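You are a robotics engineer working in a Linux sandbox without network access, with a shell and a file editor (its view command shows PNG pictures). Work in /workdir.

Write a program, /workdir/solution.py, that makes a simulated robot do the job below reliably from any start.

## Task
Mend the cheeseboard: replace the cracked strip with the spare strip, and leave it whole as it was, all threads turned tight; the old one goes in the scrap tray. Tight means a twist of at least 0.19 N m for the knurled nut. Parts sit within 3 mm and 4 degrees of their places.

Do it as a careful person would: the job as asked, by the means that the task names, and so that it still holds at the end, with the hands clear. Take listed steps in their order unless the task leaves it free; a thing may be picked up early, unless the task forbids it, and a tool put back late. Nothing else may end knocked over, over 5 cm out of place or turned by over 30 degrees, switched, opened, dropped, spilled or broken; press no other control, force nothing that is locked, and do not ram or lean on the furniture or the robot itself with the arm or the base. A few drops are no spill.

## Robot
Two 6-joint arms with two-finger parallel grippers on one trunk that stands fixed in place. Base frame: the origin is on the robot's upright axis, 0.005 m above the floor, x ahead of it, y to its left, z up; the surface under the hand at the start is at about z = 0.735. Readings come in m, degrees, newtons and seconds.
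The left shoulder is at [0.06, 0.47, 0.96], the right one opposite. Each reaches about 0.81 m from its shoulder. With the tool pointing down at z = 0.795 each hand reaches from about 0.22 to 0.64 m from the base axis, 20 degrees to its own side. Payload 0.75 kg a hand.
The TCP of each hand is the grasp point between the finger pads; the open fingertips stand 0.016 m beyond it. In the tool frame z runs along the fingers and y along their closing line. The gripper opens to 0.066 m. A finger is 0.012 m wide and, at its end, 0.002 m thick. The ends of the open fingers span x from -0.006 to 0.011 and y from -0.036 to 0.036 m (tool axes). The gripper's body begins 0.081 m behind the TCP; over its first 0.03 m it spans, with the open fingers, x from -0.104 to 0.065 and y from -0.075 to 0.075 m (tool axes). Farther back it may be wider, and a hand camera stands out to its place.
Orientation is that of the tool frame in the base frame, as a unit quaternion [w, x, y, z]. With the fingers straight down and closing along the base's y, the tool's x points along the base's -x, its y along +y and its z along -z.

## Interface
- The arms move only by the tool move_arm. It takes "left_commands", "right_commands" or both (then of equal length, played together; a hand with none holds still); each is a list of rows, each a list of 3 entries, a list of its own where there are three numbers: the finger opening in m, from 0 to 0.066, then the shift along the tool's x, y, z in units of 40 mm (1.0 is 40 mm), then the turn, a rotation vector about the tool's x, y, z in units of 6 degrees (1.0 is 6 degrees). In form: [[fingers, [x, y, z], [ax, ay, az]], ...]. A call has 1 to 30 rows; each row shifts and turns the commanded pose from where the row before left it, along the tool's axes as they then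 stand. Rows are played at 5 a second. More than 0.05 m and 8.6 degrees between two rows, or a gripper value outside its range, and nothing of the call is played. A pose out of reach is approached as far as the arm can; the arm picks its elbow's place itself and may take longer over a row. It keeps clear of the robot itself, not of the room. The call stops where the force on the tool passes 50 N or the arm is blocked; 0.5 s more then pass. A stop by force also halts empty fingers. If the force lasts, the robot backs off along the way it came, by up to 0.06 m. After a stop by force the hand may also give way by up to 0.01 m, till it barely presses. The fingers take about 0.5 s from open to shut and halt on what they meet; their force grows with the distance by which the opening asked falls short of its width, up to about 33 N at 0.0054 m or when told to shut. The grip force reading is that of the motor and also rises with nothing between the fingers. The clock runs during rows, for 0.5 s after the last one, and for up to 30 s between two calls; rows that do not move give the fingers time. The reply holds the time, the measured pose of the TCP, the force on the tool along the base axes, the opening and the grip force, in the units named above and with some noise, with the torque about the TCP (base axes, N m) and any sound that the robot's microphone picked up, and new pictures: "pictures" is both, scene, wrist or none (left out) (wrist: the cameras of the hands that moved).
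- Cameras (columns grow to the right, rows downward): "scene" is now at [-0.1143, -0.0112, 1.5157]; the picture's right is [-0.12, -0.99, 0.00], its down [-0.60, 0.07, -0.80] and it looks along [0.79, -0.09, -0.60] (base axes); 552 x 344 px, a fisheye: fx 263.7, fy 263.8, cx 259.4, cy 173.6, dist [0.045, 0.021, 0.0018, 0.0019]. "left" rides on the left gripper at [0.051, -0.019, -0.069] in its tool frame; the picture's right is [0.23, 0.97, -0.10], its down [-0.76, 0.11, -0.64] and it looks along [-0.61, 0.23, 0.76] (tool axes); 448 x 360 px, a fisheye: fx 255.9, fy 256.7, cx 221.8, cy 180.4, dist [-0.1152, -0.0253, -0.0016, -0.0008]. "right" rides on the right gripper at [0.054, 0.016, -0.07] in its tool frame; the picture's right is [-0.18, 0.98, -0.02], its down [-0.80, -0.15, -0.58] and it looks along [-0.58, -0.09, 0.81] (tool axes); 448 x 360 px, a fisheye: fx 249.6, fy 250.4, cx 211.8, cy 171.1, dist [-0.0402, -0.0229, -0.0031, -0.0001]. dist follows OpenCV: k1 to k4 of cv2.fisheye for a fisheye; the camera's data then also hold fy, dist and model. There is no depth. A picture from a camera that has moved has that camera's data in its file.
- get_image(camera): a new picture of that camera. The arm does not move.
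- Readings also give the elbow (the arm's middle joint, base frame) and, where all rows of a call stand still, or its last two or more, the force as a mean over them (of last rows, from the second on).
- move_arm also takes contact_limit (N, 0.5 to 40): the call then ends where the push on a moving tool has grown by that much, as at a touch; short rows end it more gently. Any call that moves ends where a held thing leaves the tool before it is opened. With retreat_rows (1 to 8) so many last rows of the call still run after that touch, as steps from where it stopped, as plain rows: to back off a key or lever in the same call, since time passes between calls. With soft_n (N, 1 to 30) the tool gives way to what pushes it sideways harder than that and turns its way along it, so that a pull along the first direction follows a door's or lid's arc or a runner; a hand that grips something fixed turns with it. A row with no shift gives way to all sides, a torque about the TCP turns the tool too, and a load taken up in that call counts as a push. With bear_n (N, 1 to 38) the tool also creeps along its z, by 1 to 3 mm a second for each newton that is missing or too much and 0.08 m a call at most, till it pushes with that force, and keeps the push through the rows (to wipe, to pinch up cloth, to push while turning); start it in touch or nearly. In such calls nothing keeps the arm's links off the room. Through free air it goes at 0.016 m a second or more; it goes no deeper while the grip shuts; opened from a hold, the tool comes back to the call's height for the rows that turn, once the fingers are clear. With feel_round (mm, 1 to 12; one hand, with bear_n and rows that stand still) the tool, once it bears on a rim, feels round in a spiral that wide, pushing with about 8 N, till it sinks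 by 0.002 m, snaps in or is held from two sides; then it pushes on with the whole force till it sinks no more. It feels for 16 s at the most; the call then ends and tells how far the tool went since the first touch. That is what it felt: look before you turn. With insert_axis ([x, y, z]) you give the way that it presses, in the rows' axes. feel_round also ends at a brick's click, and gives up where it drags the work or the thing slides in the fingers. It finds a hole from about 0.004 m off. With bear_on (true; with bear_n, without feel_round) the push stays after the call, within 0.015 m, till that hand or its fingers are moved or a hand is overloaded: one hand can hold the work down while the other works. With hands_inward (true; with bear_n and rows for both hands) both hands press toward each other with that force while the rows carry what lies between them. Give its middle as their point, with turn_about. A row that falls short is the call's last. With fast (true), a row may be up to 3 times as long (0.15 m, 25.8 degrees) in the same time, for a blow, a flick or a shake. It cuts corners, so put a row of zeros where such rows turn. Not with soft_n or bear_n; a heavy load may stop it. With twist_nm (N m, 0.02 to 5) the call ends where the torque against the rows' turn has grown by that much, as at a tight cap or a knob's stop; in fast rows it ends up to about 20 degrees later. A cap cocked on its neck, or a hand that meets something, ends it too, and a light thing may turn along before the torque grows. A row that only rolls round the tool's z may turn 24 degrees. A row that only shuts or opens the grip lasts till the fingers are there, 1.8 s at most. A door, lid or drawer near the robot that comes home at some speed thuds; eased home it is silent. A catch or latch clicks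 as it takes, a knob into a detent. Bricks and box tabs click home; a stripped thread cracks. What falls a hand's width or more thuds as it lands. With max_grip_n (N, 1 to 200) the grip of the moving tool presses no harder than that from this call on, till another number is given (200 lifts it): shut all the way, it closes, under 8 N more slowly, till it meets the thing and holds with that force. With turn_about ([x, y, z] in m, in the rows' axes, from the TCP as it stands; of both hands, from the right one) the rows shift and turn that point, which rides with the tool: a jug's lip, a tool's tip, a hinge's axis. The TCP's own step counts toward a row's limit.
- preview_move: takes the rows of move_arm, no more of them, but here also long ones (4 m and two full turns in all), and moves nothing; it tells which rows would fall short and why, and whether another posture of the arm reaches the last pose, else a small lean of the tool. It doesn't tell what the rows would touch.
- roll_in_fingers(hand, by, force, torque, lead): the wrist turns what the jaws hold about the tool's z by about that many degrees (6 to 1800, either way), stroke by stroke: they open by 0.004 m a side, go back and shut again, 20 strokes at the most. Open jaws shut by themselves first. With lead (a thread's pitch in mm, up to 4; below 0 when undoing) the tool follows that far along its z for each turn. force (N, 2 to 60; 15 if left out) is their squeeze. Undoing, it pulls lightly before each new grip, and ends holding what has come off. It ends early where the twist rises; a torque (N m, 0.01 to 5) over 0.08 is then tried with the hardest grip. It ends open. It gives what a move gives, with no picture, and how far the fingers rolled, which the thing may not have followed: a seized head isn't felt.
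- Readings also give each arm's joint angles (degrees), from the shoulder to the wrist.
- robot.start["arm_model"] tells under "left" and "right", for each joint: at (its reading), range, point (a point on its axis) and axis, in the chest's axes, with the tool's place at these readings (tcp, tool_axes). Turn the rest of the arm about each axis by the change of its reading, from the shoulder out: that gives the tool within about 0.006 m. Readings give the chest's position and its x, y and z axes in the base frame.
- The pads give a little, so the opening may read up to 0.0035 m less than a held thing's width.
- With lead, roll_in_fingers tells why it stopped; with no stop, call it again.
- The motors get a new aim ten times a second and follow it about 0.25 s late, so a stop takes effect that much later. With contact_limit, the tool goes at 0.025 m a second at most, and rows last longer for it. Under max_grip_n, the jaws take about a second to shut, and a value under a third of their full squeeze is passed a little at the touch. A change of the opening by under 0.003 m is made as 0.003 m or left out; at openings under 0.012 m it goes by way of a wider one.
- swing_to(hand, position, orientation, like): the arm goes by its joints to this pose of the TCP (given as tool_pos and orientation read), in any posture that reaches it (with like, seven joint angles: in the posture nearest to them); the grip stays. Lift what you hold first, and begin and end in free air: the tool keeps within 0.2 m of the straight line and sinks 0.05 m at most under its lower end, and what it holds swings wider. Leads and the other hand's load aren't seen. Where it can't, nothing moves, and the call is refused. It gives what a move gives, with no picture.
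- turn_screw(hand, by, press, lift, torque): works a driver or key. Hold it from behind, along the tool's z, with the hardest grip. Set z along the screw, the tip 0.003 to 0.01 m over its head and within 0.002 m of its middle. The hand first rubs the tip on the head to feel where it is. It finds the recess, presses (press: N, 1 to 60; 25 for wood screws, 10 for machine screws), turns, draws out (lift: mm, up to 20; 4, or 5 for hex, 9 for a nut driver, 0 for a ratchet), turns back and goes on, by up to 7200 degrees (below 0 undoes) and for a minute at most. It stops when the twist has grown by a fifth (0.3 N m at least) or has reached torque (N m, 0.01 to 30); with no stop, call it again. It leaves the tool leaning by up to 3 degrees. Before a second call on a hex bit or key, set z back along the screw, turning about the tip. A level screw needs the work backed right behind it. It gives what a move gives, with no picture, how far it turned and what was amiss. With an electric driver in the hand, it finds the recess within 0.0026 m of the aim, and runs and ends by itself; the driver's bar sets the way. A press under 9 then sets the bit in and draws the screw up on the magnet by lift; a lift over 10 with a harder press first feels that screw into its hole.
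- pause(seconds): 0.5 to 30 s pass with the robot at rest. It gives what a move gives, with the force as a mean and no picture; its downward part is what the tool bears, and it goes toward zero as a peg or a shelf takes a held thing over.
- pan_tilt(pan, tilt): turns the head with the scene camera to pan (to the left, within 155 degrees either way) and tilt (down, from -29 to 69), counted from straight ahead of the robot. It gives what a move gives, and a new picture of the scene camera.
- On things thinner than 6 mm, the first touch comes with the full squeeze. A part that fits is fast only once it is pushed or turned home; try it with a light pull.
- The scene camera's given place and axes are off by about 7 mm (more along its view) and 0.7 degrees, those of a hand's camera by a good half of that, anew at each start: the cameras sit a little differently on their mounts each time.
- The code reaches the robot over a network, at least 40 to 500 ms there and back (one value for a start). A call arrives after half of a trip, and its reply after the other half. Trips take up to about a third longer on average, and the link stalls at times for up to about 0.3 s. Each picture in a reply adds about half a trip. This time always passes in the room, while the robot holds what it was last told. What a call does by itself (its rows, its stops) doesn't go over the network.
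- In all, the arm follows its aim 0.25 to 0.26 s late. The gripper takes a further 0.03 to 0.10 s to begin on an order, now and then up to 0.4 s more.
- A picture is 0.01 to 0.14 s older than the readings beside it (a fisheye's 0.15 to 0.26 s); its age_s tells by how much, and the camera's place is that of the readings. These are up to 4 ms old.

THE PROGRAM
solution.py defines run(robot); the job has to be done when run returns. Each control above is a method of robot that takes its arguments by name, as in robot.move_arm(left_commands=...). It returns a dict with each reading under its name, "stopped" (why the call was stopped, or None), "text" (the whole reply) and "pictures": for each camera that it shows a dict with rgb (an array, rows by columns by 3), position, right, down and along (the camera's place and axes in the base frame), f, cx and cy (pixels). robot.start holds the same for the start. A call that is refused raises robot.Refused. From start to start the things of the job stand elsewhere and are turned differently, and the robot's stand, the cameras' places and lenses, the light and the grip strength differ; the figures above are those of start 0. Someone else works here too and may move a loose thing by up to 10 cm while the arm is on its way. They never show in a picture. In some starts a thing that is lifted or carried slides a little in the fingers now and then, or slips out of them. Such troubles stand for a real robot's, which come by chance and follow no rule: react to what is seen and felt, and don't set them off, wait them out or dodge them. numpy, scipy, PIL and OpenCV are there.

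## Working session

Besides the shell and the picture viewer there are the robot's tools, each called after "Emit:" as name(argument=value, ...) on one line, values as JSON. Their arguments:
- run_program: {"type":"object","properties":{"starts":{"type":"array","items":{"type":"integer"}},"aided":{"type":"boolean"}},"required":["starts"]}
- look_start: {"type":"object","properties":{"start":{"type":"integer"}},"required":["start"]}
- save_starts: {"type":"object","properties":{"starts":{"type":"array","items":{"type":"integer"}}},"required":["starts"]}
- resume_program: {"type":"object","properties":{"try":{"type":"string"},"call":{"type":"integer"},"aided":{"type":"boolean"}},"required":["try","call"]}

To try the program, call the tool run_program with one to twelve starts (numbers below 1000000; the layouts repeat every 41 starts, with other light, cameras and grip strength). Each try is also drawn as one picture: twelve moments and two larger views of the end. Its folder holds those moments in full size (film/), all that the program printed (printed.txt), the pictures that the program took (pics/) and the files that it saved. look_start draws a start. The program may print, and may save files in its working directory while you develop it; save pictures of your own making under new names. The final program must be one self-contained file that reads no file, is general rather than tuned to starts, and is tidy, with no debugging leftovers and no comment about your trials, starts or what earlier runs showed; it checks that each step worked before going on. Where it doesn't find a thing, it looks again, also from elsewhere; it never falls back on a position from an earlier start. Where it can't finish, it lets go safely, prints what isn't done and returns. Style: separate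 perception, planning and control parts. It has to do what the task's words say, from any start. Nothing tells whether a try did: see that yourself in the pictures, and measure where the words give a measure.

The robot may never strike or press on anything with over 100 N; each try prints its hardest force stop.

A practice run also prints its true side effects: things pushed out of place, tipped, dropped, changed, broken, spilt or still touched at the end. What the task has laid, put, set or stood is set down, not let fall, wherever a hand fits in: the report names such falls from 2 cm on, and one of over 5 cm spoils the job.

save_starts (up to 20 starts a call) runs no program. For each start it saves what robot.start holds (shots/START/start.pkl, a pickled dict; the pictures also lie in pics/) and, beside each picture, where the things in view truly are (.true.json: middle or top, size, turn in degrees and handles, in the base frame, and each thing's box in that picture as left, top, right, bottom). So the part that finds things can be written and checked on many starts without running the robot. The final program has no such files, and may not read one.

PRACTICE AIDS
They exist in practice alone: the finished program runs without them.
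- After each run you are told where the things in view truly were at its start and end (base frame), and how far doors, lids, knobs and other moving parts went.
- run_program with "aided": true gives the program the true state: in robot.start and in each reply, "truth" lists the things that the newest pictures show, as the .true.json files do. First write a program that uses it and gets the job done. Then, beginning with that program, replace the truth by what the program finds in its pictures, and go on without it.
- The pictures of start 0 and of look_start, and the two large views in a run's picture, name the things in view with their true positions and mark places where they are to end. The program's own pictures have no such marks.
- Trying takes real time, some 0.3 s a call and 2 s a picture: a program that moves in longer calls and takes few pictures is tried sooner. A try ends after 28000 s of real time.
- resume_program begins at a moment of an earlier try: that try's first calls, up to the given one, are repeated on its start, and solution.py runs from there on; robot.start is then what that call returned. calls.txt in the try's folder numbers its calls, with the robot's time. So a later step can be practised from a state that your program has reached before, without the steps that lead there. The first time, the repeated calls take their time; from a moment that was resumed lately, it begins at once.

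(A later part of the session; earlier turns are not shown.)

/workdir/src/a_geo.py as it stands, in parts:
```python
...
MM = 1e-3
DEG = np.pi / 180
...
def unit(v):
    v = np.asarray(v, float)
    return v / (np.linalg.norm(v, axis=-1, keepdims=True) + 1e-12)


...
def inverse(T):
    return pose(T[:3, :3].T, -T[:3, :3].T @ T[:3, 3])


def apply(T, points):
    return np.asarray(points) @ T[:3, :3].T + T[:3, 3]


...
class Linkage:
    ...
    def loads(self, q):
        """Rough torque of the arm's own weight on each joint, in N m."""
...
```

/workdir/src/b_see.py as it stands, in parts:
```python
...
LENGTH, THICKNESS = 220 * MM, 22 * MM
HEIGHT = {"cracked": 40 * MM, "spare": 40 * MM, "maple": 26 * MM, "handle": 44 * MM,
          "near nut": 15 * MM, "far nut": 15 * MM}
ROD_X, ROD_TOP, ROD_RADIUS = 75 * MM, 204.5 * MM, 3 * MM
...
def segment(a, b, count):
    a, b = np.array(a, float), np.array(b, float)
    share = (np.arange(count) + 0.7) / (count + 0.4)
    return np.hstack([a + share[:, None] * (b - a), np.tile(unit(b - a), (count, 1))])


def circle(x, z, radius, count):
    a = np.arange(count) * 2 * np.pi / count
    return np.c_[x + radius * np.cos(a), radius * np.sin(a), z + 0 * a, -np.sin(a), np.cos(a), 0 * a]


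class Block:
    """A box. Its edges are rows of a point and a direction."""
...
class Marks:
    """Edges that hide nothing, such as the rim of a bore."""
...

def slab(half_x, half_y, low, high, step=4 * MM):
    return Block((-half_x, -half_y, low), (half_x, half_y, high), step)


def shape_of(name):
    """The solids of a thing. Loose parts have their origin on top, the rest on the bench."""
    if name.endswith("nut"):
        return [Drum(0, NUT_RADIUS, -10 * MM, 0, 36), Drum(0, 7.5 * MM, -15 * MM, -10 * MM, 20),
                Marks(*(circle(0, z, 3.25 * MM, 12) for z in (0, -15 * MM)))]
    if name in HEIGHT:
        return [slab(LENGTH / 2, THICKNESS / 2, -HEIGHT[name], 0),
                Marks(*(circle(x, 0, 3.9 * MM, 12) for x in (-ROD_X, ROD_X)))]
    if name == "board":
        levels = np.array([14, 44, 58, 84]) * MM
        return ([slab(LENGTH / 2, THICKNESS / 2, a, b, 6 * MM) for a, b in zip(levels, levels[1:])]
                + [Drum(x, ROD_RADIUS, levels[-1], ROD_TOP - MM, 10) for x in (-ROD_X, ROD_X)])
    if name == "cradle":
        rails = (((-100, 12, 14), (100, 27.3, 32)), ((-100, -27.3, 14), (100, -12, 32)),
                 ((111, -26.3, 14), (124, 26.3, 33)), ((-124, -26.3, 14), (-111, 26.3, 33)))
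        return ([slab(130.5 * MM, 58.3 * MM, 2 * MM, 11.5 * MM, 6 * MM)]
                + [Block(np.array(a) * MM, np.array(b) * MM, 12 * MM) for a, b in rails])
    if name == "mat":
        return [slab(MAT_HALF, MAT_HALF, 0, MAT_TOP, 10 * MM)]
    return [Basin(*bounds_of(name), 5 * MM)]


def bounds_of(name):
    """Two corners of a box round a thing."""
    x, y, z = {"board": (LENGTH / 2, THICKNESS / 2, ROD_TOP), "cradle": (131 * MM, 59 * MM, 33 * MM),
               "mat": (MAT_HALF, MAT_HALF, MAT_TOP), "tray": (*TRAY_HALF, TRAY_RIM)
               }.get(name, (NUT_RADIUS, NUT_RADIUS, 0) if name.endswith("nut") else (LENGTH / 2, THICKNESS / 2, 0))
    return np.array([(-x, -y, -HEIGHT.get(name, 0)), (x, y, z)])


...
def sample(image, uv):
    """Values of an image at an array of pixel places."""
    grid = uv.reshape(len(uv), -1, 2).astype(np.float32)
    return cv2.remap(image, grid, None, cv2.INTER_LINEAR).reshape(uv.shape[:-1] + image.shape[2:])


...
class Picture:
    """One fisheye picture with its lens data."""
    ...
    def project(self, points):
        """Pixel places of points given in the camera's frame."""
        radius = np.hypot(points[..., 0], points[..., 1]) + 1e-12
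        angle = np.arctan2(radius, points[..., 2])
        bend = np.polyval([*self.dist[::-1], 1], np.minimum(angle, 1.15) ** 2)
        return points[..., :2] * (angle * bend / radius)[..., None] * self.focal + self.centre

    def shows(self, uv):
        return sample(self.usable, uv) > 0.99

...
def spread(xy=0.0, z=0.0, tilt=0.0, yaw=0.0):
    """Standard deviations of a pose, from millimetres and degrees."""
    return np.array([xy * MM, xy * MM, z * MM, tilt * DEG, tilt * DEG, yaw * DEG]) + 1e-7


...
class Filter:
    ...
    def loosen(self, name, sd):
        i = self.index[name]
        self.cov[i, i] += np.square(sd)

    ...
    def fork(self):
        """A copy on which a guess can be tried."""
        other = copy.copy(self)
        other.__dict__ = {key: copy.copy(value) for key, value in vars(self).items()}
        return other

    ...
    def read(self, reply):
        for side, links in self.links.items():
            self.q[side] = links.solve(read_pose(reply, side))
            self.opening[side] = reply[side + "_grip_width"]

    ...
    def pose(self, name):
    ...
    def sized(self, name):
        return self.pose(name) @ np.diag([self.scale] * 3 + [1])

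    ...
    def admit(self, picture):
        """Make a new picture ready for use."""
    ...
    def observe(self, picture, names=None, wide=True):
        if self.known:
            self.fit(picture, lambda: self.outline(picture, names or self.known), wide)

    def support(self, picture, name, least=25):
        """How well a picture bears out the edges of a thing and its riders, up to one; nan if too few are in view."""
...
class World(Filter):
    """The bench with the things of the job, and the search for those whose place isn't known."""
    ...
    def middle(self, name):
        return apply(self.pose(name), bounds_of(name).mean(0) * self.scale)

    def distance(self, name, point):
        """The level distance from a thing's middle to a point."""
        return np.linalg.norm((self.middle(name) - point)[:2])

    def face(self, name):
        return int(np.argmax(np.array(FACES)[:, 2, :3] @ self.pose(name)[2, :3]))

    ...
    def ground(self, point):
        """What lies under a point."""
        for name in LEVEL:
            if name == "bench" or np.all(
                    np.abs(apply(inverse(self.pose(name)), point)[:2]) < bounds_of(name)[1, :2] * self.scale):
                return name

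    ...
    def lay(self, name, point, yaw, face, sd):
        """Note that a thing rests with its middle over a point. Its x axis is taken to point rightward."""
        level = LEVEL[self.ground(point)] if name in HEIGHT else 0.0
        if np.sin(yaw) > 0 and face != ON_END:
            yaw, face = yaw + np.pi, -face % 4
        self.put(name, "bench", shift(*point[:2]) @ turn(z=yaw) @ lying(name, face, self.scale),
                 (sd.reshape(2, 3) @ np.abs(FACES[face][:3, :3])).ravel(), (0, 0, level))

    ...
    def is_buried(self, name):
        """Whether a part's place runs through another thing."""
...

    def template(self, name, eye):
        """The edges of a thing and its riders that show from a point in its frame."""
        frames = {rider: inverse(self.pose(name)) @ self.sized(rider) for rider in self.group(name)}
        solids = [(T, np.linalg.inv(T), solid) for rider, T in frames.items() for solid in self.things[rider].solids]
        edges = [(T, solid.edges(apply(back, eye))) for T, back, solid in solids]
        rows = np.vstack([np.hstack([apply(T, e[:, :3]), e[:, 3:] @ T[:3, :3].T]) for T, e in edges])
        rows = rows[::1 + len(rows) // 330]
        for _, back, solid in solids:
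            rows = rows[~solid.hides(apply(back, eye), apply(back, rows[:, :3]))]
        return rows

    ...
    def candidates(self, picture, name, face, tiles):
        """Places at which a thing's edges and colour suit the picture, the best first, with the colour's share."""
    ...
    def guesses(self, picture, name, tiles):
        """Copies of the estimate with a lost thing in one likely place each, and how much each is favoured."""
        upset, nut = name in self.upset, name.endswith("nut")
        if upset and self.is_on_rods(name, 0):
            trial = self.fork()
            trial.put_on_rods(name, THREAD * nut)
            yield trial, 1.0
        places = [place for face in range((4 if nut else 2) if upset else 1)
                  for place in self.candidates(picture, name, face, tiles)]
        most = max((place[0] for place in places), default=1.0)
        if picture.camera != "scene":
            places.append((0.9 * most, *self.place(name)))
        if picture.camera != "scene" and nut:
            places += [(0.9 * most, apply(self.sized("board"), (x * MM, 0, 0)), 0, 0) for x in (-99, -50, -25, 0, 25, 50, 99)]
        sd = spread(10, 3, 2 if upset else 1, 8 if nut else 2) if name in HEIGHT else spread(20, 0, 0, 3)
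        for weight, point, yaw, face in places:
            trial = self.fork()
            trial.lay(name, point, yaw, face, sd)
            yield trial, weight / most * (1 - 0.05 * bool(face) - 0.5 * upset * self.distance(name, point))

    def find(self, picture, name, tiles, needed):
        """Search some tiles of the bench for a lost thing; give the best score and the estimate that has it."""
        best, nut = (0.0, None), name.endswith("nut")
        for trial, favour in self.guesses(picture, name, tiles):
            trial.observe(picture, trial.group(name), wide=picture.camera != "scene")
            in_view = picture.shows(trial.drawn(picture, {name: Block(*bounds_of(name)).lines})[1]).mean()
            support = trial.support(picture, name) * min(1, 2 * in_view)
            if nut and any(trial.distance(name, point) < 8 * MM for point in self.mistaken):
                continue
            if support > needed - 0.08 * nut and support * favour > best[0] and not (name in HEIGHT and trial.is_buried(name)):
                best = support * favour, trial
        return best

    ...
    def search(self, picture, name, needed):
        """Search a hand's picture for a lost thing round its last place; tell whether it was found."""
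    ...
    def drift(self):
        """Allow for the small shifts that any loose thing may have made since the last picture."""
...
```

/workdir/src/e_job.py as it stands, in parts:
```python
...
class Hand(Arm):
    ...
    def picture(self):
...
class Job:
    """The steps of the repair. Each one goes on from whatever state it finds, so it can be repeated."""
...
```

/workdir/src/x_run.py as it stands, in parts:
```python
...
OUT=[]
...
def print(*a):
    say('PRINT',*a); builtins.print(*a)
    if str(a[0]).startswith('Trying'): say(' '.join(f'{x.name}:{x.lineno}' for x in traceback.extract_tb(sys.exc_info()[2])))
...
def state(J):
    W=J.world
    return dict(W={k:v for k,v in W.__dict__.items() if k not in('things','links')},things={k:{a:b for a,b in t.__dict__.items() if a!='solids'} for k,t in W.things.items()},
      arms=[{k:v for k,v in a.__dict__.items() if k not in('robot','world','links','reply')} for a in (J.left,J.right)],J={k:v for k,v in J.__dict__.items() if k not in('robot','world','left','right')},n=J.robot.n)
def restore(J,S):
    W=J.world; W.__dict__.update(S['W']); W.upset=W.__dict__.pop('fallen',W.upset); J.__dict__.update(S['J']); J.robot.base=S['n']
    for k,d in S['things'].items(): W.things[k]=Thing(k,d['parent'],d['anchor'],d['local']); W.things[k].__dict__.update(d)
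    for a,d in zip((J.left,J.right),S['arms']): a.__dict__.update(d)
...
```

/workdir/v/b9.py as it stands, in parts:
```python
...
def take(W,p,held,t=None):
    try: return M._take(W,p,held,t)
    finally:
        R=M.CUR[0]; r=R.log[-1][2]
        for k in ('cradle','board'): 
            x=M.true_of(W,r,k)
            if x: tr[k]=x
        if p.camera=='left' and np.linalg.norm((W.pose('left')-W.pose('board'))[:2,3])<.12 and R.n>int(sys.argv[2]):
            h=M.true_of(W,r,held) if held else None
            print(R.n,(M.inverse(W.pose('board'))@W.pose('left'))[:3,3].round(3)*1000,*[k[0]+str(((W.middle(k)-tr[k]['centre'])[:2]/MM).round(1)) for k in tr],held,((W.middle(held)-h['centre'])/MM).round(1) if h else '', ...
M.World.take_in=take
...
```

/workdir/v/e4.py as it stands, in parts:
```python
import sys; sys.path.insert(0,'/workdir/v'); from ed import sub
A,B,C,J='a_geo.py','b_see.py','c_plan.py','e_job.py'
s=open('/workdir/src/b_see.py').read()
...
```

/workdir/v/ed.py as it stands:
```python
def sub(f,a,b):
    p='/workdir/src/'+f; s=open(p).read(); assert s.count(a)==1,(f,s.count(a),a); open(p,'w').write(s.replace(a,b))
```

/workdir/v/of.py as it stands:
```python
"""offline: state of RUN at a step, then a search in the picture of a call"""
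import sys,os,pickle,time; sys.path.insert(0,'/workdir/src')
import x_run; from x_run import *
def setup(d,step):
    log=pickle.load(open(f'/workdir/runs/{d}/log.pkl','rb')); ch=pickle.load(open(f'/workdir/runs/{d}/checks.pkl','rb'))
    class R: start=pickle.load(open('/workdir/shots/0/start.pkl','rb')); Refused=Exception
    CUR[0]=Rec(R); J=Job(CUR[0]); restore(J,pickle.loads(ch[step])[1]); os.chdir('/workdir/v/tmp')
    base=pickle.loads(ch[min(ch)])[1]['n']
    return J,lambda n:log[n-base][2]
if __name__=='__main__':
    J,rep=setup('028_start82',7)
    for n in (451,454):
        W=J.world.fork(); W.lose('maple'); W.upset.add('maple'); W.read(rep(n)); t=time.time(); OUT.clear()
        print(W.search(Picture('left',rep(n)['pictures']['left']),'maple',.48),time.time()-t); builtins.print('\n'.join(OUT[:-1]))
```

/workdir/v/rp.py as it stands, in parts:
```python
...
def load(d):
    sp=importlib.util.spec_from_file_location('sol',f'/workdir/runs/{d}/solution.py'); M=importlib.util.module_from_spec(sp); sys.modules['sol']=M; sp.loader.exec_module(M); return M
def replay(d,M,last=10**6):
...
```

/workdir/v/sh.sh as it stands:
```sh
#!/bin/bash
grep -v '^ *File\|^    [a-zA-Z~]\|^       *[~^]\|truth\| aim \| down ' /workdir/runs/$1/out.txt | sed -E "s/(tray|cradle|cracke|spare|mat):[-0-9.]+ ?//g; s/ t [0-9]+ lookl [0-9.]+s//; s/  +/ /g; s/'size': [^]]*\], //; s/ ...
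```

```bash
cd /workdir; cat v/mall.txt | head; v/sh.sh 034_start118 150 | grep -v ' face [012] ' | sed -n '/TOPPLED/,$p' | head -90
```

```text
40
TOPPLED 443
=== step 7 fit_strip maple call 443 t 951.80
FETCH near nut
446 ('near nut',) maple:0.65 near n:-0.02 
PRINT Trying again, as the handle is not seen in its place.
attempt:1997 fetch:1938 pick_up:1547 approach:1511 look:1484 g:2102 take_in:2072 take_in:1044
482 ('near nut',) maple:0.75 near n:0.66 far nu:0.45 
PRINT Trying again, as the handle is not seen in its place.
attempt:1997 fetch:1936 make_room:1950 pick_up:1547 approach:1511 look:1484 g:2102 take_in:2072 take_in:1044
505 ('near nut',) maple:0.76 handle:0.69 near n:0.66 far nu:0.45 
508 ('near nut',) maple:0.67 handle:0.73 near n:0.71 far nu:0.39 
510 handle:0.75 near n:0.75 far nu:0.42 
513 handle:0.76 near n:0.74 far nu:0.41 | hold [ -0.14 -1.11 -6.77 115.64 -116.5 20.48]
517 maple:0.79 near n:0.48 far nu:0.44 | hold [ -0.19 -1.07 -6.9 115.67 -116.66 20.94]
524 maple:0.79 near n:0.50 far nu:0.42 
528 ('near nut',) maple:0.61 handle:0.63 near n:0.73 
531 ('near nut',) maple:0.51 handle:0.66 near n:0.66 
537 handle:0.57 near n:0.25 far nu:0.55 
540 maple:0.45 handle:0.92 near n:0.38 far nu:0.58 | hold [ 0.42 -2.41 -4.77 -98.65 -99.95 -45.48]
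543 maple:0.86 near n:0.44 | hold [ 0.29 -2.4 -4.9 -98.65 -99.79 -45.3 ]
551 maple:0.82 near n:0.37 
554 ('near nut',) maple:0.74 handle:0.67 far nu:0.46 
557 ('near nut',) maple:0.59 handle:0.69 near n:0.59 far nu:0.32 
559 maple:0.76 near n:0.46 
562 handle:0.72 near n:0.58 far nu:0.27 | hold [ -0.04 1.12 -6.64 32.52 -33.01 85.47]
565 maple:0.71 handle:0.65 near n:0.78 far nu:0.40 | hold [ -0.21 1.08 -6.18 32.46 -33.21 85.51]
573 maple:0.70 handle:0.65 near n:0.85 far nu:0.40 
576 ('near nut',) near n:0.68 far nu:0.36 
579 ('near nut',) near n:0.68 far nu:0.38 
581 near n:0.64 far nu:0.42 
584 near n:0.46 far nu:0.39 | hold [-0.3 0.02 -8.81 0.26 -0.89 -0. ]
GOT {'name': 'knurled nut', 'centre': [0.504, 0.497, 0.765], 'yaw': 34.0, 'tilt': 0, 'foot_top_z': [0.757, 0.772]}
587 maple:0.82 handle:0.78 near n:0.50 far nu:0.41 | hold [-0.35 0.03 -9.06 0.29 -1.34 0. ]
594 maple:0.80 handle:0.75 near n:0.69 far nu:0.41 
FETCH far nut
598 ('far nut',) maple:0.62 handle:0.61 near n:0.51 
601 ('far nut',) maple:0.70 handle:0.53 near n:0.41 far nu:0.57 
603 maple:0.60 handle:0.60 near n:0.44 far nu:0.46 
606 handle:0.62 near n:0.43 far nu:0.59 | hold [ -0.06 1.71 -6.99 32.81 -32.82 85.17]
609 maple:0.71 handle:0.71 far nu:0.72 | hold [ -0.22 1.69 -6.99 32.74 -33.05 85.22]
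616 maple:0.68 handle:0.69 far nu:0.83 
619 ('far nut',) maple:0.78 handle:0.67 near n:0.80 far nu:0.86 
622 ('far nut',) handle:0.66 near n:0.77 far nu:0.87 
624 handle:0.67 far nu:0.87 
627 handle:0.53 near n:0.74 far nu:0.93 | hold [ 1.19 0.08 -7.14 -0.06 31.01 0.23]
GOT {'name': 'knurled nut', 'centre': [0.45, 0.503, 0.763], 'yaw': 79.0, 'tilt': 1, 'foot_top_z': [0.755, 0.771]}
630 maple:0.61 handle:0.65 near n:0.73 far nu:0.89 | hold [ 1.2 0.11 -7.27 0.24 31.05 0.31]
637 maple:0.67 handle:0.59 near n:0.73 far nu:0.88 
FETCH handle
640 ('handle',) maple:0.72 near n:0.57 far nu:0.51 
PRINT Trying again, as the handle is not seen in its place.
attempt:1997 fetch:1936 make_room:1950 pick_up:1547 approach:1511 look:1484 g:2102 take_in:2072 take_in:1044
648 ('far nut',) handle:0.48 near n:0.81 far nu:0.88 
651 ('far nut',) handle:0.53 far nu:0.87 
653 handle:0.51 far nu:0.85 
656 handle:0.44 far nu:0.85 | hold [ 0.34 0.1 -7.9 0.28 -0.61 -0. ]
659 near n:0.66 far nu:0.49 | hold [ 0.34 0.13 -7.63 0.18 0.42 -0. ]
666 maple:0.93 near n:0.63 far nu:0.71 
669 ('far nut',) maple:0.71 handle:0.31 far nu:0.80 
672 ('far nut',) maple:0.73 handle:0.31 far nu:0.82 
675 maple:0.62 handle:0.17 far nu:0.84 
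678 maple:0.65 handle:0.24 near n:0.75 far nu:0.75 | hold [ 0.17 0.2 -8.21 0.13 -39.9 0.02]
681 maple:0.75 handle:0.31 near n:0.83 far nu:0.68 | hold [ 0.17 0.23 -8.36 0.13 -40. 0.02]
688 maple:0.72 handle:0.24 far nu:0.83 
691 ('far nut',) maple:0.84 far nu:0.73 
694 ('far nut',) maple:0.74 far nu:0.73 
698 far nu:0.69 
701 maple:0.77 near n:0.74 far nu:0.62 | hold [ -1.31 -0.17 -8.31 0.32 -20.32 0.04]
704 maple:0.81 near n:0.73 far nu:0.61 | hold [ -1.26 -0.19 -8.58 0.35 -20.5 0.03]
711 maple:0.76 near n:0.75 far nu:0.74 
714 ('far nut',) maple:0.81 far nu:0.73 
717 ('far nut',) far nu:0.72 
720 far nu:0.68 
723 far nu:0.60 | hold [ 0.24 -0.19 -8.35 -0.09 -20.47 -0.02]
726 maple:0.79 near n:0.72 far nu:0.60 | hold [ 0.35 -0.2 -8.56 -0.06 -20.64 -0.03]
733 maple:0.78 near n:0.75 far nu:0.73 
736 ('far nut',) maple:0.72 far nu:0.74 
739 ('far nut',) far nu:0.74 
742 far nu:0.69 
745 far nu:0.65 | hold [ -1.02 -0.13 -7.25 0.29 -19.86 0.04]
748 maple:0.78 near n:0.73 far nu:0.59 | hold [ -1.02 -0.13 -7.41 0.33 -20.01 0.04]
755 maple:0.77 near n:0.74 far nu:0.73 
758 ('far nut',) maple:0.81 far nu:0.72 
761 ('far nut',) far nu:0.73 
764 far nu:0.68 
767 far nu:0.60 | hold [ -0.63 -0.18 -7.65 0.18 -20.34 0.02]
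770 maple:0.78 near n:0.72 far nu:0.62 | hold [ -0.6 -0.21 -7.81 0.2 -20.55 0.01]
777 maple:0.77 near n:0.74 far nu:0.73 
780 ('far nut',) near n:0.62 far nu:0.71 
783 ('far nut',) near n:0.64 far nu:0.75 
```

```bash
cd /workdir; sed -n '/TOPPLED/,/^656/p' runs/034_start118/out.txt | grep -E "find|truth handle|PRINT" | cut -c1-170 | head -40; ls runs/034_start118/o6[34]*; python3 - <<'E'
import cv2,numpy as np
ims=[cv2.imread(f'/workdir/runs/034_start118/o{n}.jpg') for n in (482,640,645,648)]
ims=[i if i is not None else np.zeros((720,896,3),np.uint8) for i in ims]
cv2.imwrite('/workdir/v/m.png',cv2.resize(np.vstack([np.hstack(ims[:2]),np.hstack(ims[2:])]),None,fx=.8,fy=.8))
E
```

```text
      truth handle d[ 18. -19.  11.] tilt90 yaw-93.0 near nut d[ 16. -20.  -4.] tilt90 yaw-153.0 far nut d[ 19. -17.   1.] tilt180 yaw-40.0
PRINT Trying again, as the handle is not seen in its place.
   find left handle True moved [-58.  21. -11.] yaw -92 face 1 support 0.59 scale 0.981
   find left near nut True moved [56.  9. -0.] yaw -179 face 0 support 0.58 scale 0.981
   find left far nut True moved [-96.  26.   1.] yaw -179 face 0 support 0.54 scale 0.982
   find left handle True moved [-58.  21. -11.] yaw -92 face 1 support 0.59 scale 0.981
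   find left far nut True moved [-96.  26.   1.] yaw -179 face 0 support 0.54 scale 0.982
   find left far nut True moved [-95.  25.   1.] yaw -179 face 0 support 0.54 scale 0.981
      truth handle d[-43.   1.  -0.] tilt90 yaw-93.0 near nut d[-3.  0.  1.] tilt180 yaw-40.0 far nut d[-3.  0.  1.] tilt90 yaw-153.0
PRINT Trying again, as the handle is not seen in its place.
   find left handle True moved [41.  1.  0.] yaw -93 face 1 support 0.52 scale 0.980
   find left far nut True moved [-1.  2. -4.] yaw -179 face 0 support 0.52 scale 0.980
   find left handle True moved [41.  1. -0.] yaw -93 face 1 support 0.52 scale 0.980
      truth handle d[-2.  1.  0.] tilt90 yaw-93.0 near nut d[-3.  0.  1.] tilt180 yaw-40.0 far nut d[-3. -0.  1.] tilt90 yaw-153.0
      truth handle d[-2.  1.  0.] tilt90 yaw-93.0 near nut d[-3.  0.  1.] tilt180 yaw-40.0 far nut d[-3. -0.  1.] tilt90 yaw-153.0
      truth handle d[-2.  1.  0.] tilt90 yaw-93.0 near nut d[-3.  0.  1.] tilt180 yaw-40.0 far nut d[-3. -0.  1.] tilt90 yaw-153.0
      truth handle d[-2.  1.  0.] tilt90 yaw-93.0 near nut d[-4.  0.  1.] tilt180 yaw-40.0 far nut d[-3. -0.  1.] tilt90 yaw-153.0
      truth handle d[-2.  1. -0.] tilt90 yaw-93.0 near nut d[-3.  0.  1.] tilt179 yaw167.0 far nut d[-3. -0.  0.] tilt90 yaw-153.0
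      truth handle d[-2.  1. -0.] tilt90 yaw-93.0 near nut d[-3. -0.  1.] tilt180 yaw168.0 far nut d[-3. -0.  0.] tilt90 yaw-153.0
      truth handle d[-2.  1. -0.] tilt90 yaw-93.0 near nut d[-3. -0.  1.] tilt180 yaw168.0 far nut d[-3. -0.  0.] tilt90 yaw-153.0
      truth handle d[-2.  1. -0.] tilt90 yaw-93.0 near nut d[-3. -0.  0.] tilt180 yaw168.0 far nut d[-4. -0.  0.] tilt90 yaw-153.0
      truth handle d[-2.  1. -0.] tilt90 yaw-93.0 near nut d[-2.  1.  1.] tilt180 yaw166.0 far nut d[-4. -0.  0.] tilt90 yaw-153.0
      truth handle d[-4.  1.  0.] tilt90 yaw-93.0 near nut d[-3. -0.  0.] tilt179 yaw164.0 far nut d[-4. -1.  0.] tilt90 yaw-153.0
      truth handle d[-4.  1.  0.] tilt90 yaw-93.0 near nut d[-4. -1. -0.] tilt90 yaw143.0 far nut d[-49.   5. -54.] tilt90 yaw143.0
      truth handle d[-4.  1.  0.] tilt90 yaw-93.0 near nut d[-5. -1.  0.] tilt90 yaw144.0 far nut d[-55.   4.   1.] tilt90 yaw144.0
      truth handle d[-4.  1.  0.] tilt90 yaw-93.0 near nut d[-5. -1.  0.] tilt90 yaw144.0 far nut d[-5. -1.  1.] tilt90 yaw-153.0
      truth handle d[-4.  1. -0.] tilt90 yaw-93.0 near nut d[-5. -1.  1.] tilt90 yaw144.0 far nut d[-5. -1.  0.] tilt90 yaw-153.0
      truth handle d[-4.  1. -0.] tilt90 yaw-93.0 near nut d[-5. -1.  0.] tilt90 yaw144.0 far nut d[-5. -1.  0.] tilt90 yaw-153.0
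      truth handle d[-4.  1. -0.] tilt90 yaw-93.0 near nut d[-4.  0. -0.] tilt90 yaw144.0 far nut d[-5. -1.  0.] tilt90 yaw-153.0
      truth handle d[-4.  1. -0.] tilt90 yaw-93.0 near nut d[-6.  1. -0.] tilt2 yaw33.0 far nut d[-5. -1.  0.] tilt90 yaw-153.0
      truth handle d[-4.  1. -0.] tilt90 yaw-93.0 far nut d[-5. -1.  1.] tilt90 yaw-153.0
      truth handle d[-4.  1.  0.] tilt90 yaw-93.0 far nut d[-5. -1.  1.] tilt90 yaw-153.0
      truth handle d[-4.  1.  0.] tilt90 yaw-93.0 far nut d[-5. -1.  1.] tilt90 yaw-153.0
      truth handle d[-4.  0.  1.] tilt90 yaw-93.0 far nut d[-5. -1.  1.] tilt90 yaw-153.0
      truth handle d[-4.  0.  1.] tilt90 yaw-93.0 near nut d[-5. -0.  1.] tilt0 yaw34.0 far nut d[-5. -1.  1.] tilt90 yaw-153.0
      truth handle d[-4.  0.  1.] tilt90 yaw-93.0 near nut d[-5. -1.  1.] tilt1 yaw64.0 far nut d[-5. -1.  1.] tilt90 yaw-153.0
      truth handle d[-4.  0.  1.] tilt90 yaw-93.0 far nut d[-5. -1.  1.] tilt90 yaw-153.0
      truth handle d[-4.  1. -0.] tilt90 yaw-93.0 far nut d[-5. -1.  0.] tilt90 yaw-153.0
      truth handle d[-4.  1. -1.] tilt90 yaw-93.0 far nut d[-4. -1.  1.] tilt90 yaw-153.0
      truth handle d[-4.  1. -0.] tilt90 yaw-93.0 far nut d[-4. -1.  1.] tilt90 yaw-153.0
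runs/034_start118/o630.jpg
runs/034_start118/o637.jpg
runs/034_start118/o640.jpg
runs/034_start118/o645.jpg
runs/034_start118/o648.jpg
```

View /workdir/v/m.png

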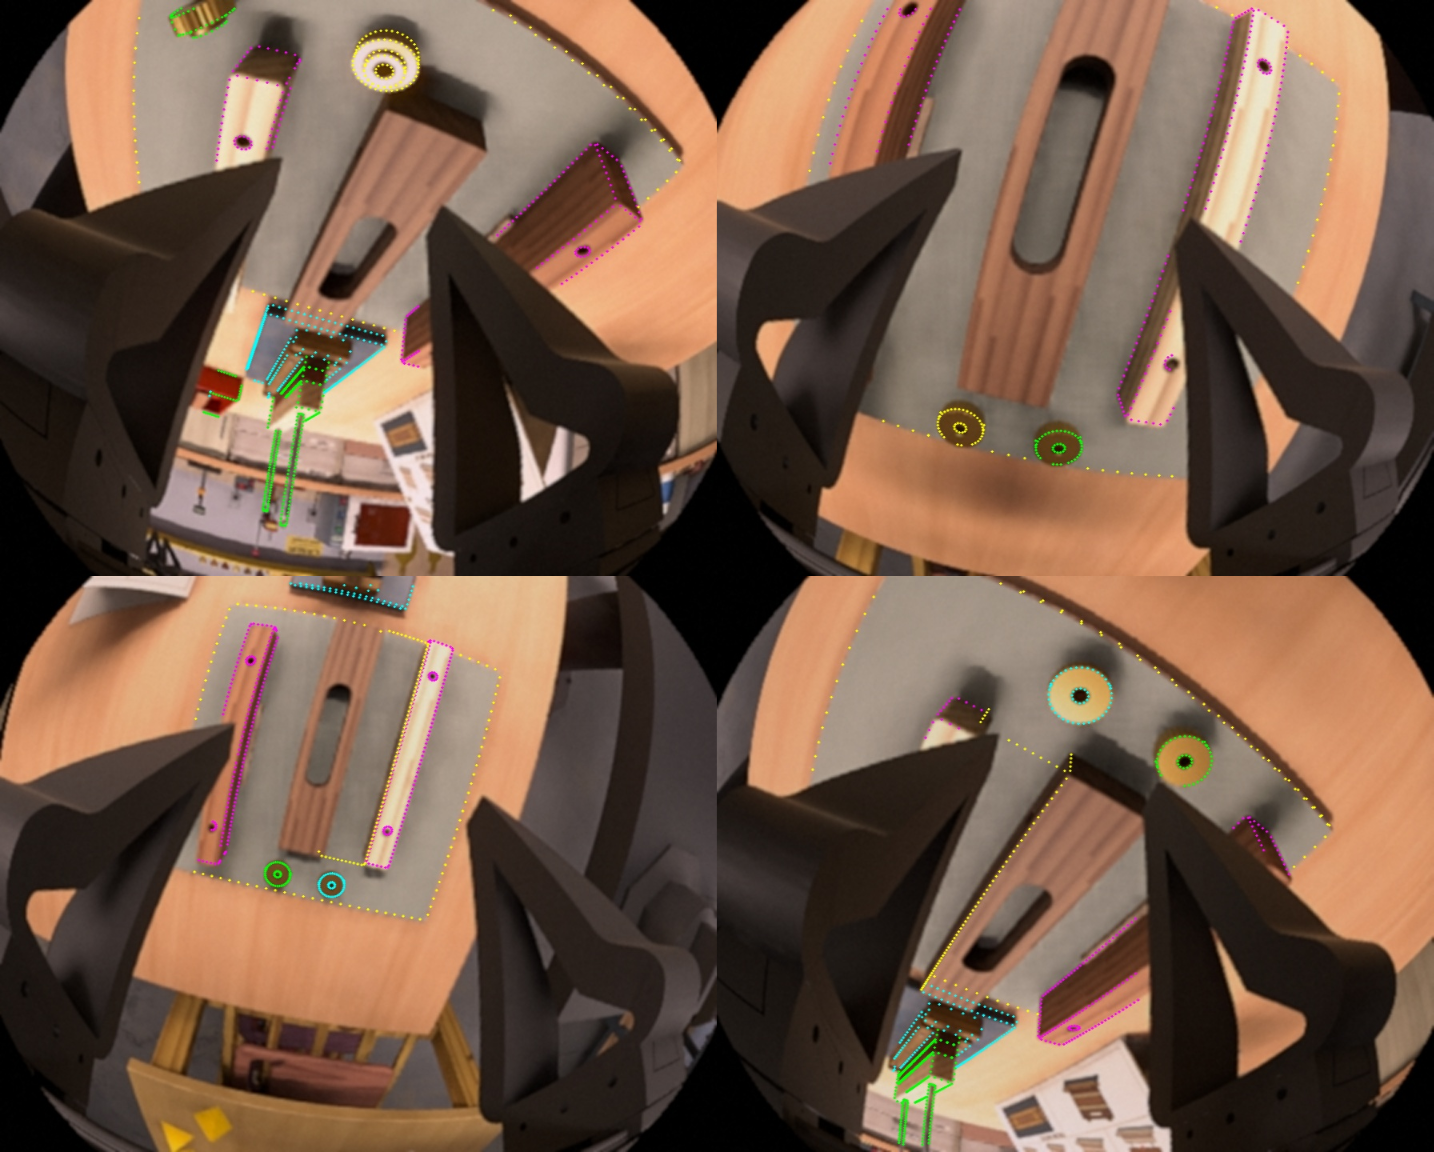

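```bash
cd /workdir; cat v/rp.py | head -60
```

```text
"""replay a run with its own solution.py; hook(M) may patch the module"""
import sys,os,pickle,importlib.util,builtins
def load(d):
    sp=importlib.util.spec_from_file_location('sol',f'/workdir/runs/{d}/solution.py'); M=importlib.util.module_from_spec(sp); sys.modules['sol']=M; sp.loader.exec_module(M); return M
def replay(d,M,last=10**6):
    log=pickle.load(open(f'/workdir/runs/{d}/log.pkl','rb'))
    class R:
        class Refused(Exception): pass
        start=log[0][2]; i=0
        def __getattr__(s,n):
            def f(**k):
                s.i+=1
                if s.i>last: sys.stdout.flush(); os._exit(0)
                assert log[s.i][0]==n and set(k)==set(log[s.i][1]),s.i
                return log[s.i][2]
            return f
    os.chdir('/workdir/v/tmp'); M.run(R())
```

```bash
cd /workdir; cat > v/sl.py <<'E'
import sys; sys.path.insert(0,'/workdir/v')
from rp import *
M=load('034_start118'); S={}
def hook(name):
    f=getattr(M.World,name)
    def g(W,p,*a):
        n=M.CUR[0].n
        if n in (446,482,640,645,648,505) or name=='search':
            S[n]=pickle.dumps(M.state(JJ[0])); pickle.dump(S,open('/workdir/v/s34.pkl','wb')); print(n,name,flush=True)
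        return f(W,p,*a)
    setattr(M.World,name,g)
JJ=[]; i0=M.Job.__init__
def init(s,r): i0(s,r); JJ.append(s)
M.Job.__init__=init; hook('take_in'); hook('search')
replay('034_start118',M,650-331)
E
OMP_NUM_THREADS=1 timeout 550 python3 v/sl.py 2>&1 | tail
```

```text
Trying again, as the handle is not seen in its place.
451 search
482 take_in
Trying again, as the handle is not seen in its place.
487 search
505 take_in
640 take_in
Trying again, as the handle is not seen in its place.
645 search
648 take_in
```

```bash
cd /workdir; cat > v/sl2.py <<'E'
import sys; sys.path.insert(0,'/workdir/v')
from of import *
S=pickle.load(open('/workdir/v/s34.pkl','rb')); J,rep=setup('034_start118',6)
P=builtins.print
ims=[]
for n in (640,505):
    restore(J,pickle.loads(S[n])); W=J.world; p=Picture('left',rep(n)['pictures']['left']); W.admit(p); W.drift(); W.loosen('handle',spread(2,2,1,1)); W.observe(p)
    P(n,W.support(p,'handle'),W.face('handle'),W.scale)
    sg=np.sign(W.pose('handle')[2,1])
    xs,zs=np.meshgrid(np.arange(-120,120,.2),np.arange(8,-52,-.2))
    pts=np.dstack([xs,0*xs+11*sg,zs])*MM
    uv=p.project(apply(inverse(W.pose('left lens'))@W.sized('handle'),pts))
    im=cv2.remap(p.rgb[...,::-1],uv.astype(np.float32),None,cv2.INTER_CUBIC)
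    for x in range(-110,111,10):
        for z in (0,-13,-22,-31,-44): cv2.circle(im,(int((x+120)*5),int((8-z)*5)),2,(0,255,0),-1)
    ims.append(im)
cv2.imwrite('/workdir/v/m.png',np.vstack(ims))
E
OMP_NUM_THREADS=1 python3 v/sl2.py
```

```text
640 0.4612365405502995 1 0.9810034249962749
505 0.7162776390794496 1 0.980403468363125
```

View /workdir/v/m.png

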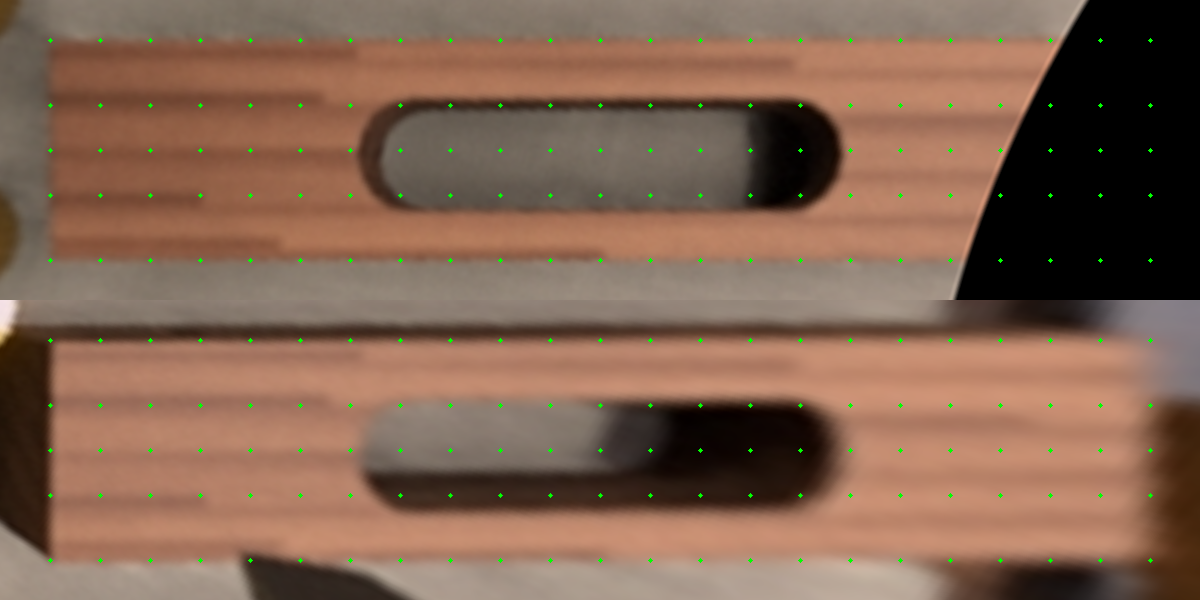

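```bash
cd /workdir; v/sh.sh 028_start118 110 | sed -n '/step 3/,/step 4/p' | head -20; cat > v/sl3.py <<'E'
import sys; sys.path.insert(0,'/workdir/v')
from of import *
P=builtins.print
ims=[]
for d in ('028_start118','028_start119','028_start102'):
    J,rep=setup(d,1); W=J.world; log=pickle.load(open(f'/workdir/runs/{d}/log.pkl','rb'))
    best=None
    for n in range(1,40):
        r=log[n][2]
        for c,dat in (r.get('pictures') or {}).items():
            if c=='scene': continue
            V=W.fork(); V.read(r); p=Picture(c,dat); eye=apply(inverse(V.pose('handle')),V.pose(c+' lens')[:3,3])+(0,0,.022)
            q=abs(eye[1])/np.linalg.norm(eye)**2
            if best is None or q>best[0]:
                V.admit(p)
                pts=np.c_[np.linspace(-.04,.04,9),np.full(9,.011*np.sign(eye[1])),np.full(9,-.022)]
                if p.shows(p.project(apply(inverse(V.pose(c+' lens'))@V.sized('handle'),pts))).mean()>.5: best=(q,n,c,V,p,np.sign(eye[1]))
    q,n,c,V,p,sg=best; V.observe(p); P(d,n,c,q)
    xs,zs=np.meshgrid(np.arange(-120,120,.2),np.arange(8,-52,-.2))
    pts=np.dstack([xs,0*xs+11*sg,zs])*MM
    uv=p.project(apply(inverse(V.pose(c+' lens'))@V.sized('handle'),pts))
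    im=cv2.remap(p.rgb[...,::-1],uv.astype(np.float32),None,cv2.INTER_CUBIC)
    for x in range(-110,111,10):
        for z in (0,-10,-22,-34,-44): cv2.circle(im,(int((x+120)*5),int((8-z)*5)),2,(0,255,0),-1)
    ims.append(im)
cv2.imwrite('/workdir/v/m.png',np.vstack(ims))
E
OMP_NUM_THREADS=1 python3 v/sl3.py
```

```text
=== step 3 set_aside handle call 249 t 574.00
252 ('cradle',) near n:0.29 far nu:0.31 
254 near n:0.43 far nu:0.49 
259 handle:0.69 | hold [ 3.42 0.07 -10.4 0. -11.93 0.18]
262 handle:0.77 | hold [ 3.47 0.08 -10.45 0.05 -11.8 0.18]
269 handle:0.53 near n:0.54 far nu:0.54 
=== step 4 set_aside maple call 269 t 615.50
028_start118 36 left 1.7036138333847273
028_start119 36 left 1.6116580095435156
028_start102 36 left 1.898971643475073
```

View /workdir/v/m.png

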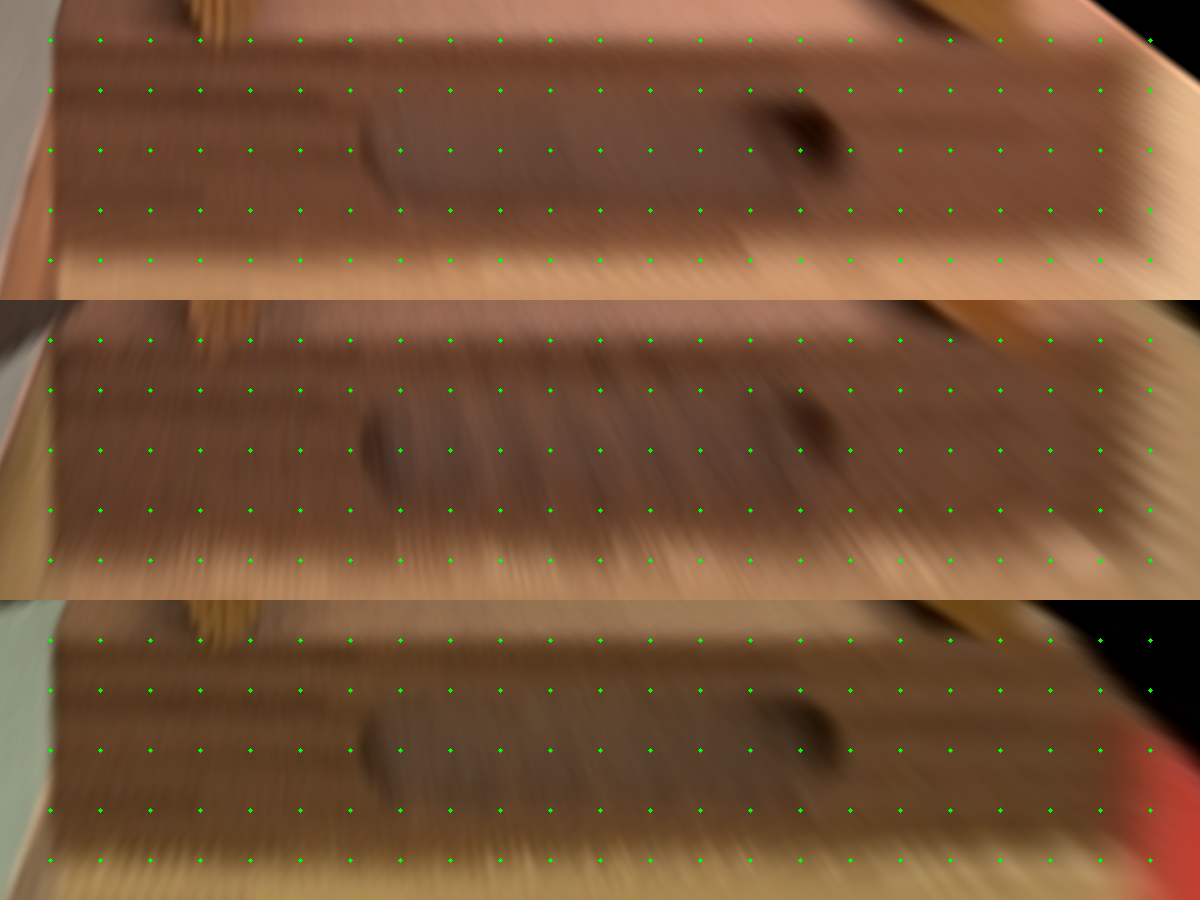

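```bash
cd /workdir; cat > v/e1.py <<'E'
import sys; sys.path.insert(0,'/workdir/v')
from ed import sub
sub('b_see.py','''def slab(half_x''','''class Slot(Marks):
    """The rims of the slot in the handle, which show well only from the side."""

    def __init__(self):
        half, radius = 37 * MM, 11 * MM
        ends = circle(0, 0, radius, 18)
        ends[:, 0] += half * np.sign(ends[:, 0])
        rim = np.vstack([ends] + [segment((-half, y, 0), (half, y, 0), 18) for y in (-radius, radius)])
        super().__init__(*(rim[:, [0, 2, 1, 3, 5, 4]] + (0, y, -23 * MM, 0, 0, 0) for y in (-THICKNESS / 2, THICKNESS / 2)))

    def edges(self, eye):
        return self.lines if abs(unit(eye)[1]) > 0.8 else self.lines[:0]


def slab(half_x''')
sub('b_see.py','''                Marks(*(circle(x, 0, 3.9 * MM, 12) for x in (-ROD_X, ROD_X)))]
''','''                Marks(*(circle(x, 0, 3.9 * MM, 12) for x in (-ROD_X, ROD_X)))] + [Slot()] * (name == "handle")
''')
sub('b_see.py','''    def template(self, name, eye):''','''    def is_bare(self, picture, name):
        """Whether a picture shows the colour of the mat where a part should be."""
        low, high = bounds_of(name)
        back = inverse(self.pose(picture.camera + " lens"))
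        part = picture.project(apply(back @ self.sized(name), Block(low + 5 * MM, high - 5 * MM).lines[:, :3]))
        mat = picture.project(apply(back @ self.sized("mat"), np.mgrid[-13:14, -13:14, 1:2].reshape(3, -1).T * 10 * MM))
        part, mat = (sample(picture.smooth + 3, uv)[picture.shows(uv)] for uv in (part, mat))
        if self.ground(self.middle(name)) != "mat" or len(mat) < 100 or not len(part):
            return False
        warmth = mat[:, 0] / mat[:, 1]
        usual = np.median(mat[warmth <= np.median(warmth)], axis=0)
        return np.mean((unit(part) @ unit(usual) > np.cos(3 * DEG)) & (part[:, 1] < 1.3 * usual[1])) > 0.6

    def template(self, name, eye):''')
sub('b_see.py','''        places = [place for face in range((4 if nut else 2) if upset else 1)
                  for place in self.candidates(picture, name, face, tiles)]
''','''        faces = range(4) if nut else (0, 1, 3) if name == "handle" else (0, 1)
        places = [place for face in (faces if upset else [0]) for place in self.candidates(picture, name, face, tiles)]
''')
sub('b_see.py','''            if nut and any(trial.distance(name, point) < 8 * MM for point in self.mistaken):
                continue
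            if support > needed - 0.08 * nut and support * favour > best[0] and not (name in HEIGHT and trial.is_buried(name)):
''','''            if support > needed - 0.08 * nut and support * favour > best[0] and not trial.is_false(picture, name):
''')
sub('b_see.py','''    def template(self, name, eye):''','''    def is_false(self, picture, name):
        """Whether a part cannot be where its edges seem to be."""
        if name.endswith("nut") and any(self.distance(name, point) < 8 * MM for point in self.mistaken):
            return True
        return name in HEIGHT and (self.is_buried(name) or self.is_bare(picture, name))

    def template(self, name, eye):''')
E
python3 v/e1.py; cat > v/sl4.py <<'E'
import sys; sys.path.insert(0,'/workdir/v')
from of import *
S=pickle.load(open('/workdir/v/s34.pkl','rb')); J,rep=setup('034_start118',6)
P=builtins.print
_f=World.is_false
def f(W,p,n):
    r=_f(W,p,n)
    if n=='handle': P('   ',n,W.face(n),(W.middle(n)*1000).round(),round(W.support(p,n),2),r)
    return r
World.is_false=f
for n in (451,487,645):
    restore(J,pickle.loads(S[n])); W=J.world; p=Picture('left',rep(n)['pictures']['left']); OUT.clear(); t=time.time()
    W.search(p,'handle',.48); P(n,time.time()-t); P('\n'.join(OUT))
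for n in (640,):
    restore(J,pickle.loads(S[n])); W=J.world; p=Picture('left',rep(n)['pictures']['left']); W.admit(p); W.drift(); W.observe(p); P(W.support(p,'handle'),W.face('handle'))
E
OMP_NUM_THREADS=1 python3 v/sl4.py | head -50
```

```text
    handle 1 [475. 361. 754.] 0.53 False
    handle 1 [475. 362. 754.] 0.54 False
    handle 1 [475. 362. 754.] 0.54 False
451 52.5882773399353
   find left handle True moved [-19.  20.  -9.] yaw -92 face 1 support 0.53 scale 0.982
   find left near nut True moved [56.  9. -0.] yaw -179 face 0 support 0.58 scale 0.981
   find left far nut True moved [-96.  26.   1.] yaw -179 face 0 support 0.54 scale 0.982
   find left handle True moved [-19.  20.  -9.] yaw -92 face 1 support 0.54 scale 0.982
   find left far nut True moved [-96.  26.   1.] yaw -179 face 0 support 0.54 scale 0.982
   find left handle True moved [-19.  20.  -9.] yaw -92 face 1 support 0.54 scale 0.982
    handle 1 [474. 362. 755.] 0.56 False
    handle 3 [475. 363. 752.] 0.6 False
    handle 3 [475. 363. 752.] 0.6 False
    handle 3 [475. 363. 752.] 0.6 False
487 23.39905095100403
   find left handle True moved [42.  1. -0.] yaw -92 face 3 support 0.60 scale 0.980
   find left far nut True moved [-0.  2. -4.] yaw -179 face 0 support 0.52 scale 0.980
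   find left far nut True moved [-0.  2. -4.] yaw -179 face 0 support 0.52 scale 0.980
    handle 1 [474. 364. 755.] 0.52 False
    handle 3 [474. 364. 753.] 0.56 False
    handle 3 [474. 364. 753.] 0.56 False
    handle 3 [474. 364. 753.] 0.56 False
645 15.909119367599487
   find left handle True moved [-0.  1.  1.] yaw -93 face 3 support 0.56 scale 0.981
0.5658396603966558 1
```

```bash
cd /workdir; cat > v/sl5.py <<'E'
import sys; sys.path.insert(0,'/workdir/v')
from of import *
S=pickle.load(open('/workdir/v/s34.pkl','rb')); J,rep=setup('034_start118',6)
P=builtins.print
for n in (640,505,508,510,513,528,531,540,554,557,598,601,619,622,648):
    out=[]
    for face in (1,3):
        restore(J,pickle.loads(S[640 if n>580 else 505])); W=J.world; W.read(rep(n)); p=Picture('left',rep(n)['pictures']['left']); W.admit(p); W.drift()
        W.lay('handle',*W.place('handle')[:2],face,spread(4,1,1,2)); W.observe(p,[k for k in W.known if k!='handle' and 'nut' not in k]); W.observe(p,['handle'])
        out.append(round(W.support(p,'handle'),2))
    P(n,out,unit(apply(inverse(W.pose('handle')),W.pose('left lens')[:3,3])))
E
OMP_NUM_THREADS=1 python3 v/sl5.py | head -50
```

```text
640 [np.float64(0.58), np.float64(0.46)] [-0.04 -1.   -0.07]
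505 [np.float64(0.71), np.float64(0.72)] [-0.79 -0.55 -0.26]
508 [np.float64(0.73), np.float64(0.75)] [-0.85 -0.44 -0.29]
510 [np.float64(0.78), np.float64(0.82)] [-0.91 -0.29 -0.3 ]
513 [np.float64(0.67), np.float64(0.71)] [-0.89 -0.34 -0.29]
528 [np.float64(0.65), np.float64(0.75)] [-0.81 -0.38 -0.45]
531 [np.float64(0.69), np.float64(0.76)] [-0.85 -0.22 -0.47]
540 [np.float64(0.52), np.float64(0.7)] [-0.86 -0.12 -0.5 ]
554 [np.float64(0.67), np.float64(0.67)] [-0.9  -0.41 -0.16]
557 [np.float64(0.7), np.float64(0.7)] [-0.95 -0.26 -0.16]
598 [np.float64(0.62), np.float64(0.74)] [-0.7  -0.36 -0.62]
601 [np.float64(0.55), np.float64(0.69)] [-0.72 -0.22 -0.65]
619 [np.float64(0.68), np.float64(0.73)] [-0.82 -0.46 -0.35]
622 [np.float64(0.68), np.float64(0.74)] [-0.87 -0.33 -0.37]
648 [np.float64(0.73), np.float64(0.75)] [-0.71 -0.63 -0.32]
```

```bash
cd /workdir; cat > v/e1.py <<'E'
import sys; sys.path.insert(0,'/workdir/v')
from ed import sub
sub('b_see.py','''        return [slab(LENGTH / 2, THICKNESS / 2, -HEIGHT[name], 0),
                Marks(*(circle(x, 0, 3.9 * MM, 12) for x in (-ROD_X, ROD_X)))] + [Slot()] * (name == "handle")
''','''        bores = Marks(*(circle(x, z, 3.9 * MM, 12) for x in (-ROD_X, ROD_X) for z in (0, -HEIGHT[name])))
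        return [slab(LENGTH / 2, THICKNESS / 2, -HEIGHT[name], 0), bores] + [Slot()] * (name == "handle")
''')
E
python3 v/e1.py; export OMP_NUM_THREADS=1; python3 v/sl5.py | head -4 & python3 v/sl4.py | grep -v nut | head -40; wait
```

```text
640 [np.float64(0.58), np.float64(0.46)] [-0.04 -1.   -0.07]
505 [np.float64(0.71), np.float64(0.71)] [-0.79 -0.55 -0.26]
508 [np.float64(0.73), np.float64(0.73)] [-0.85 -0.44 -0.29]
510 [np.float64(0.78), np.float64(0.78)] [-0.91 -0.29 -0.3 ]
    handle 1 [475. 361. 755.] 0.53 False
    handle 1 [475. 361. 755.] 0.54 False
    handle 1 [475. 362. 755.] 0.54 False
451 55.20922875404358
   find left handle True moved [-19.  20.  -9.] yaw -92 face 1 support 0.53 scale 0.982
   find left handle True moved [-19.  20.  -9.] yaw -92 face 1 support 0.54 scale 0.982
   find left handle True moved [-19.  20.  -9.] yaw -92 face 1 support 0.54 scale 0.982
    handle 1 [474. 362. 755.] 0.56 False
    handle 3 [475. 363. 753.] 0.59 False
    handle 3 [475. 363. 753.] 0.59 False
    handle 3 [475. 363. 753.] 0.59 False
487 25.460060358047485
   find left handle True moved [42.  0. -0.] yaw -92 face 3 support 0.59 scale 0.980
    handle 1 [474. 364. 755.] 0.52 False
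    handle 1 [474. 364. 755.] 0.52 False
    handle 3 [474. 364. 753.] 0.56 False
    handle 3 [474. 364. 753.] 0.56 False
645 15.660444259643555
   find left handle True moved [-0.  1.  1.] yaw -93 face 3 support 0.56 scale 0.981
0.5658396603966558 1
```

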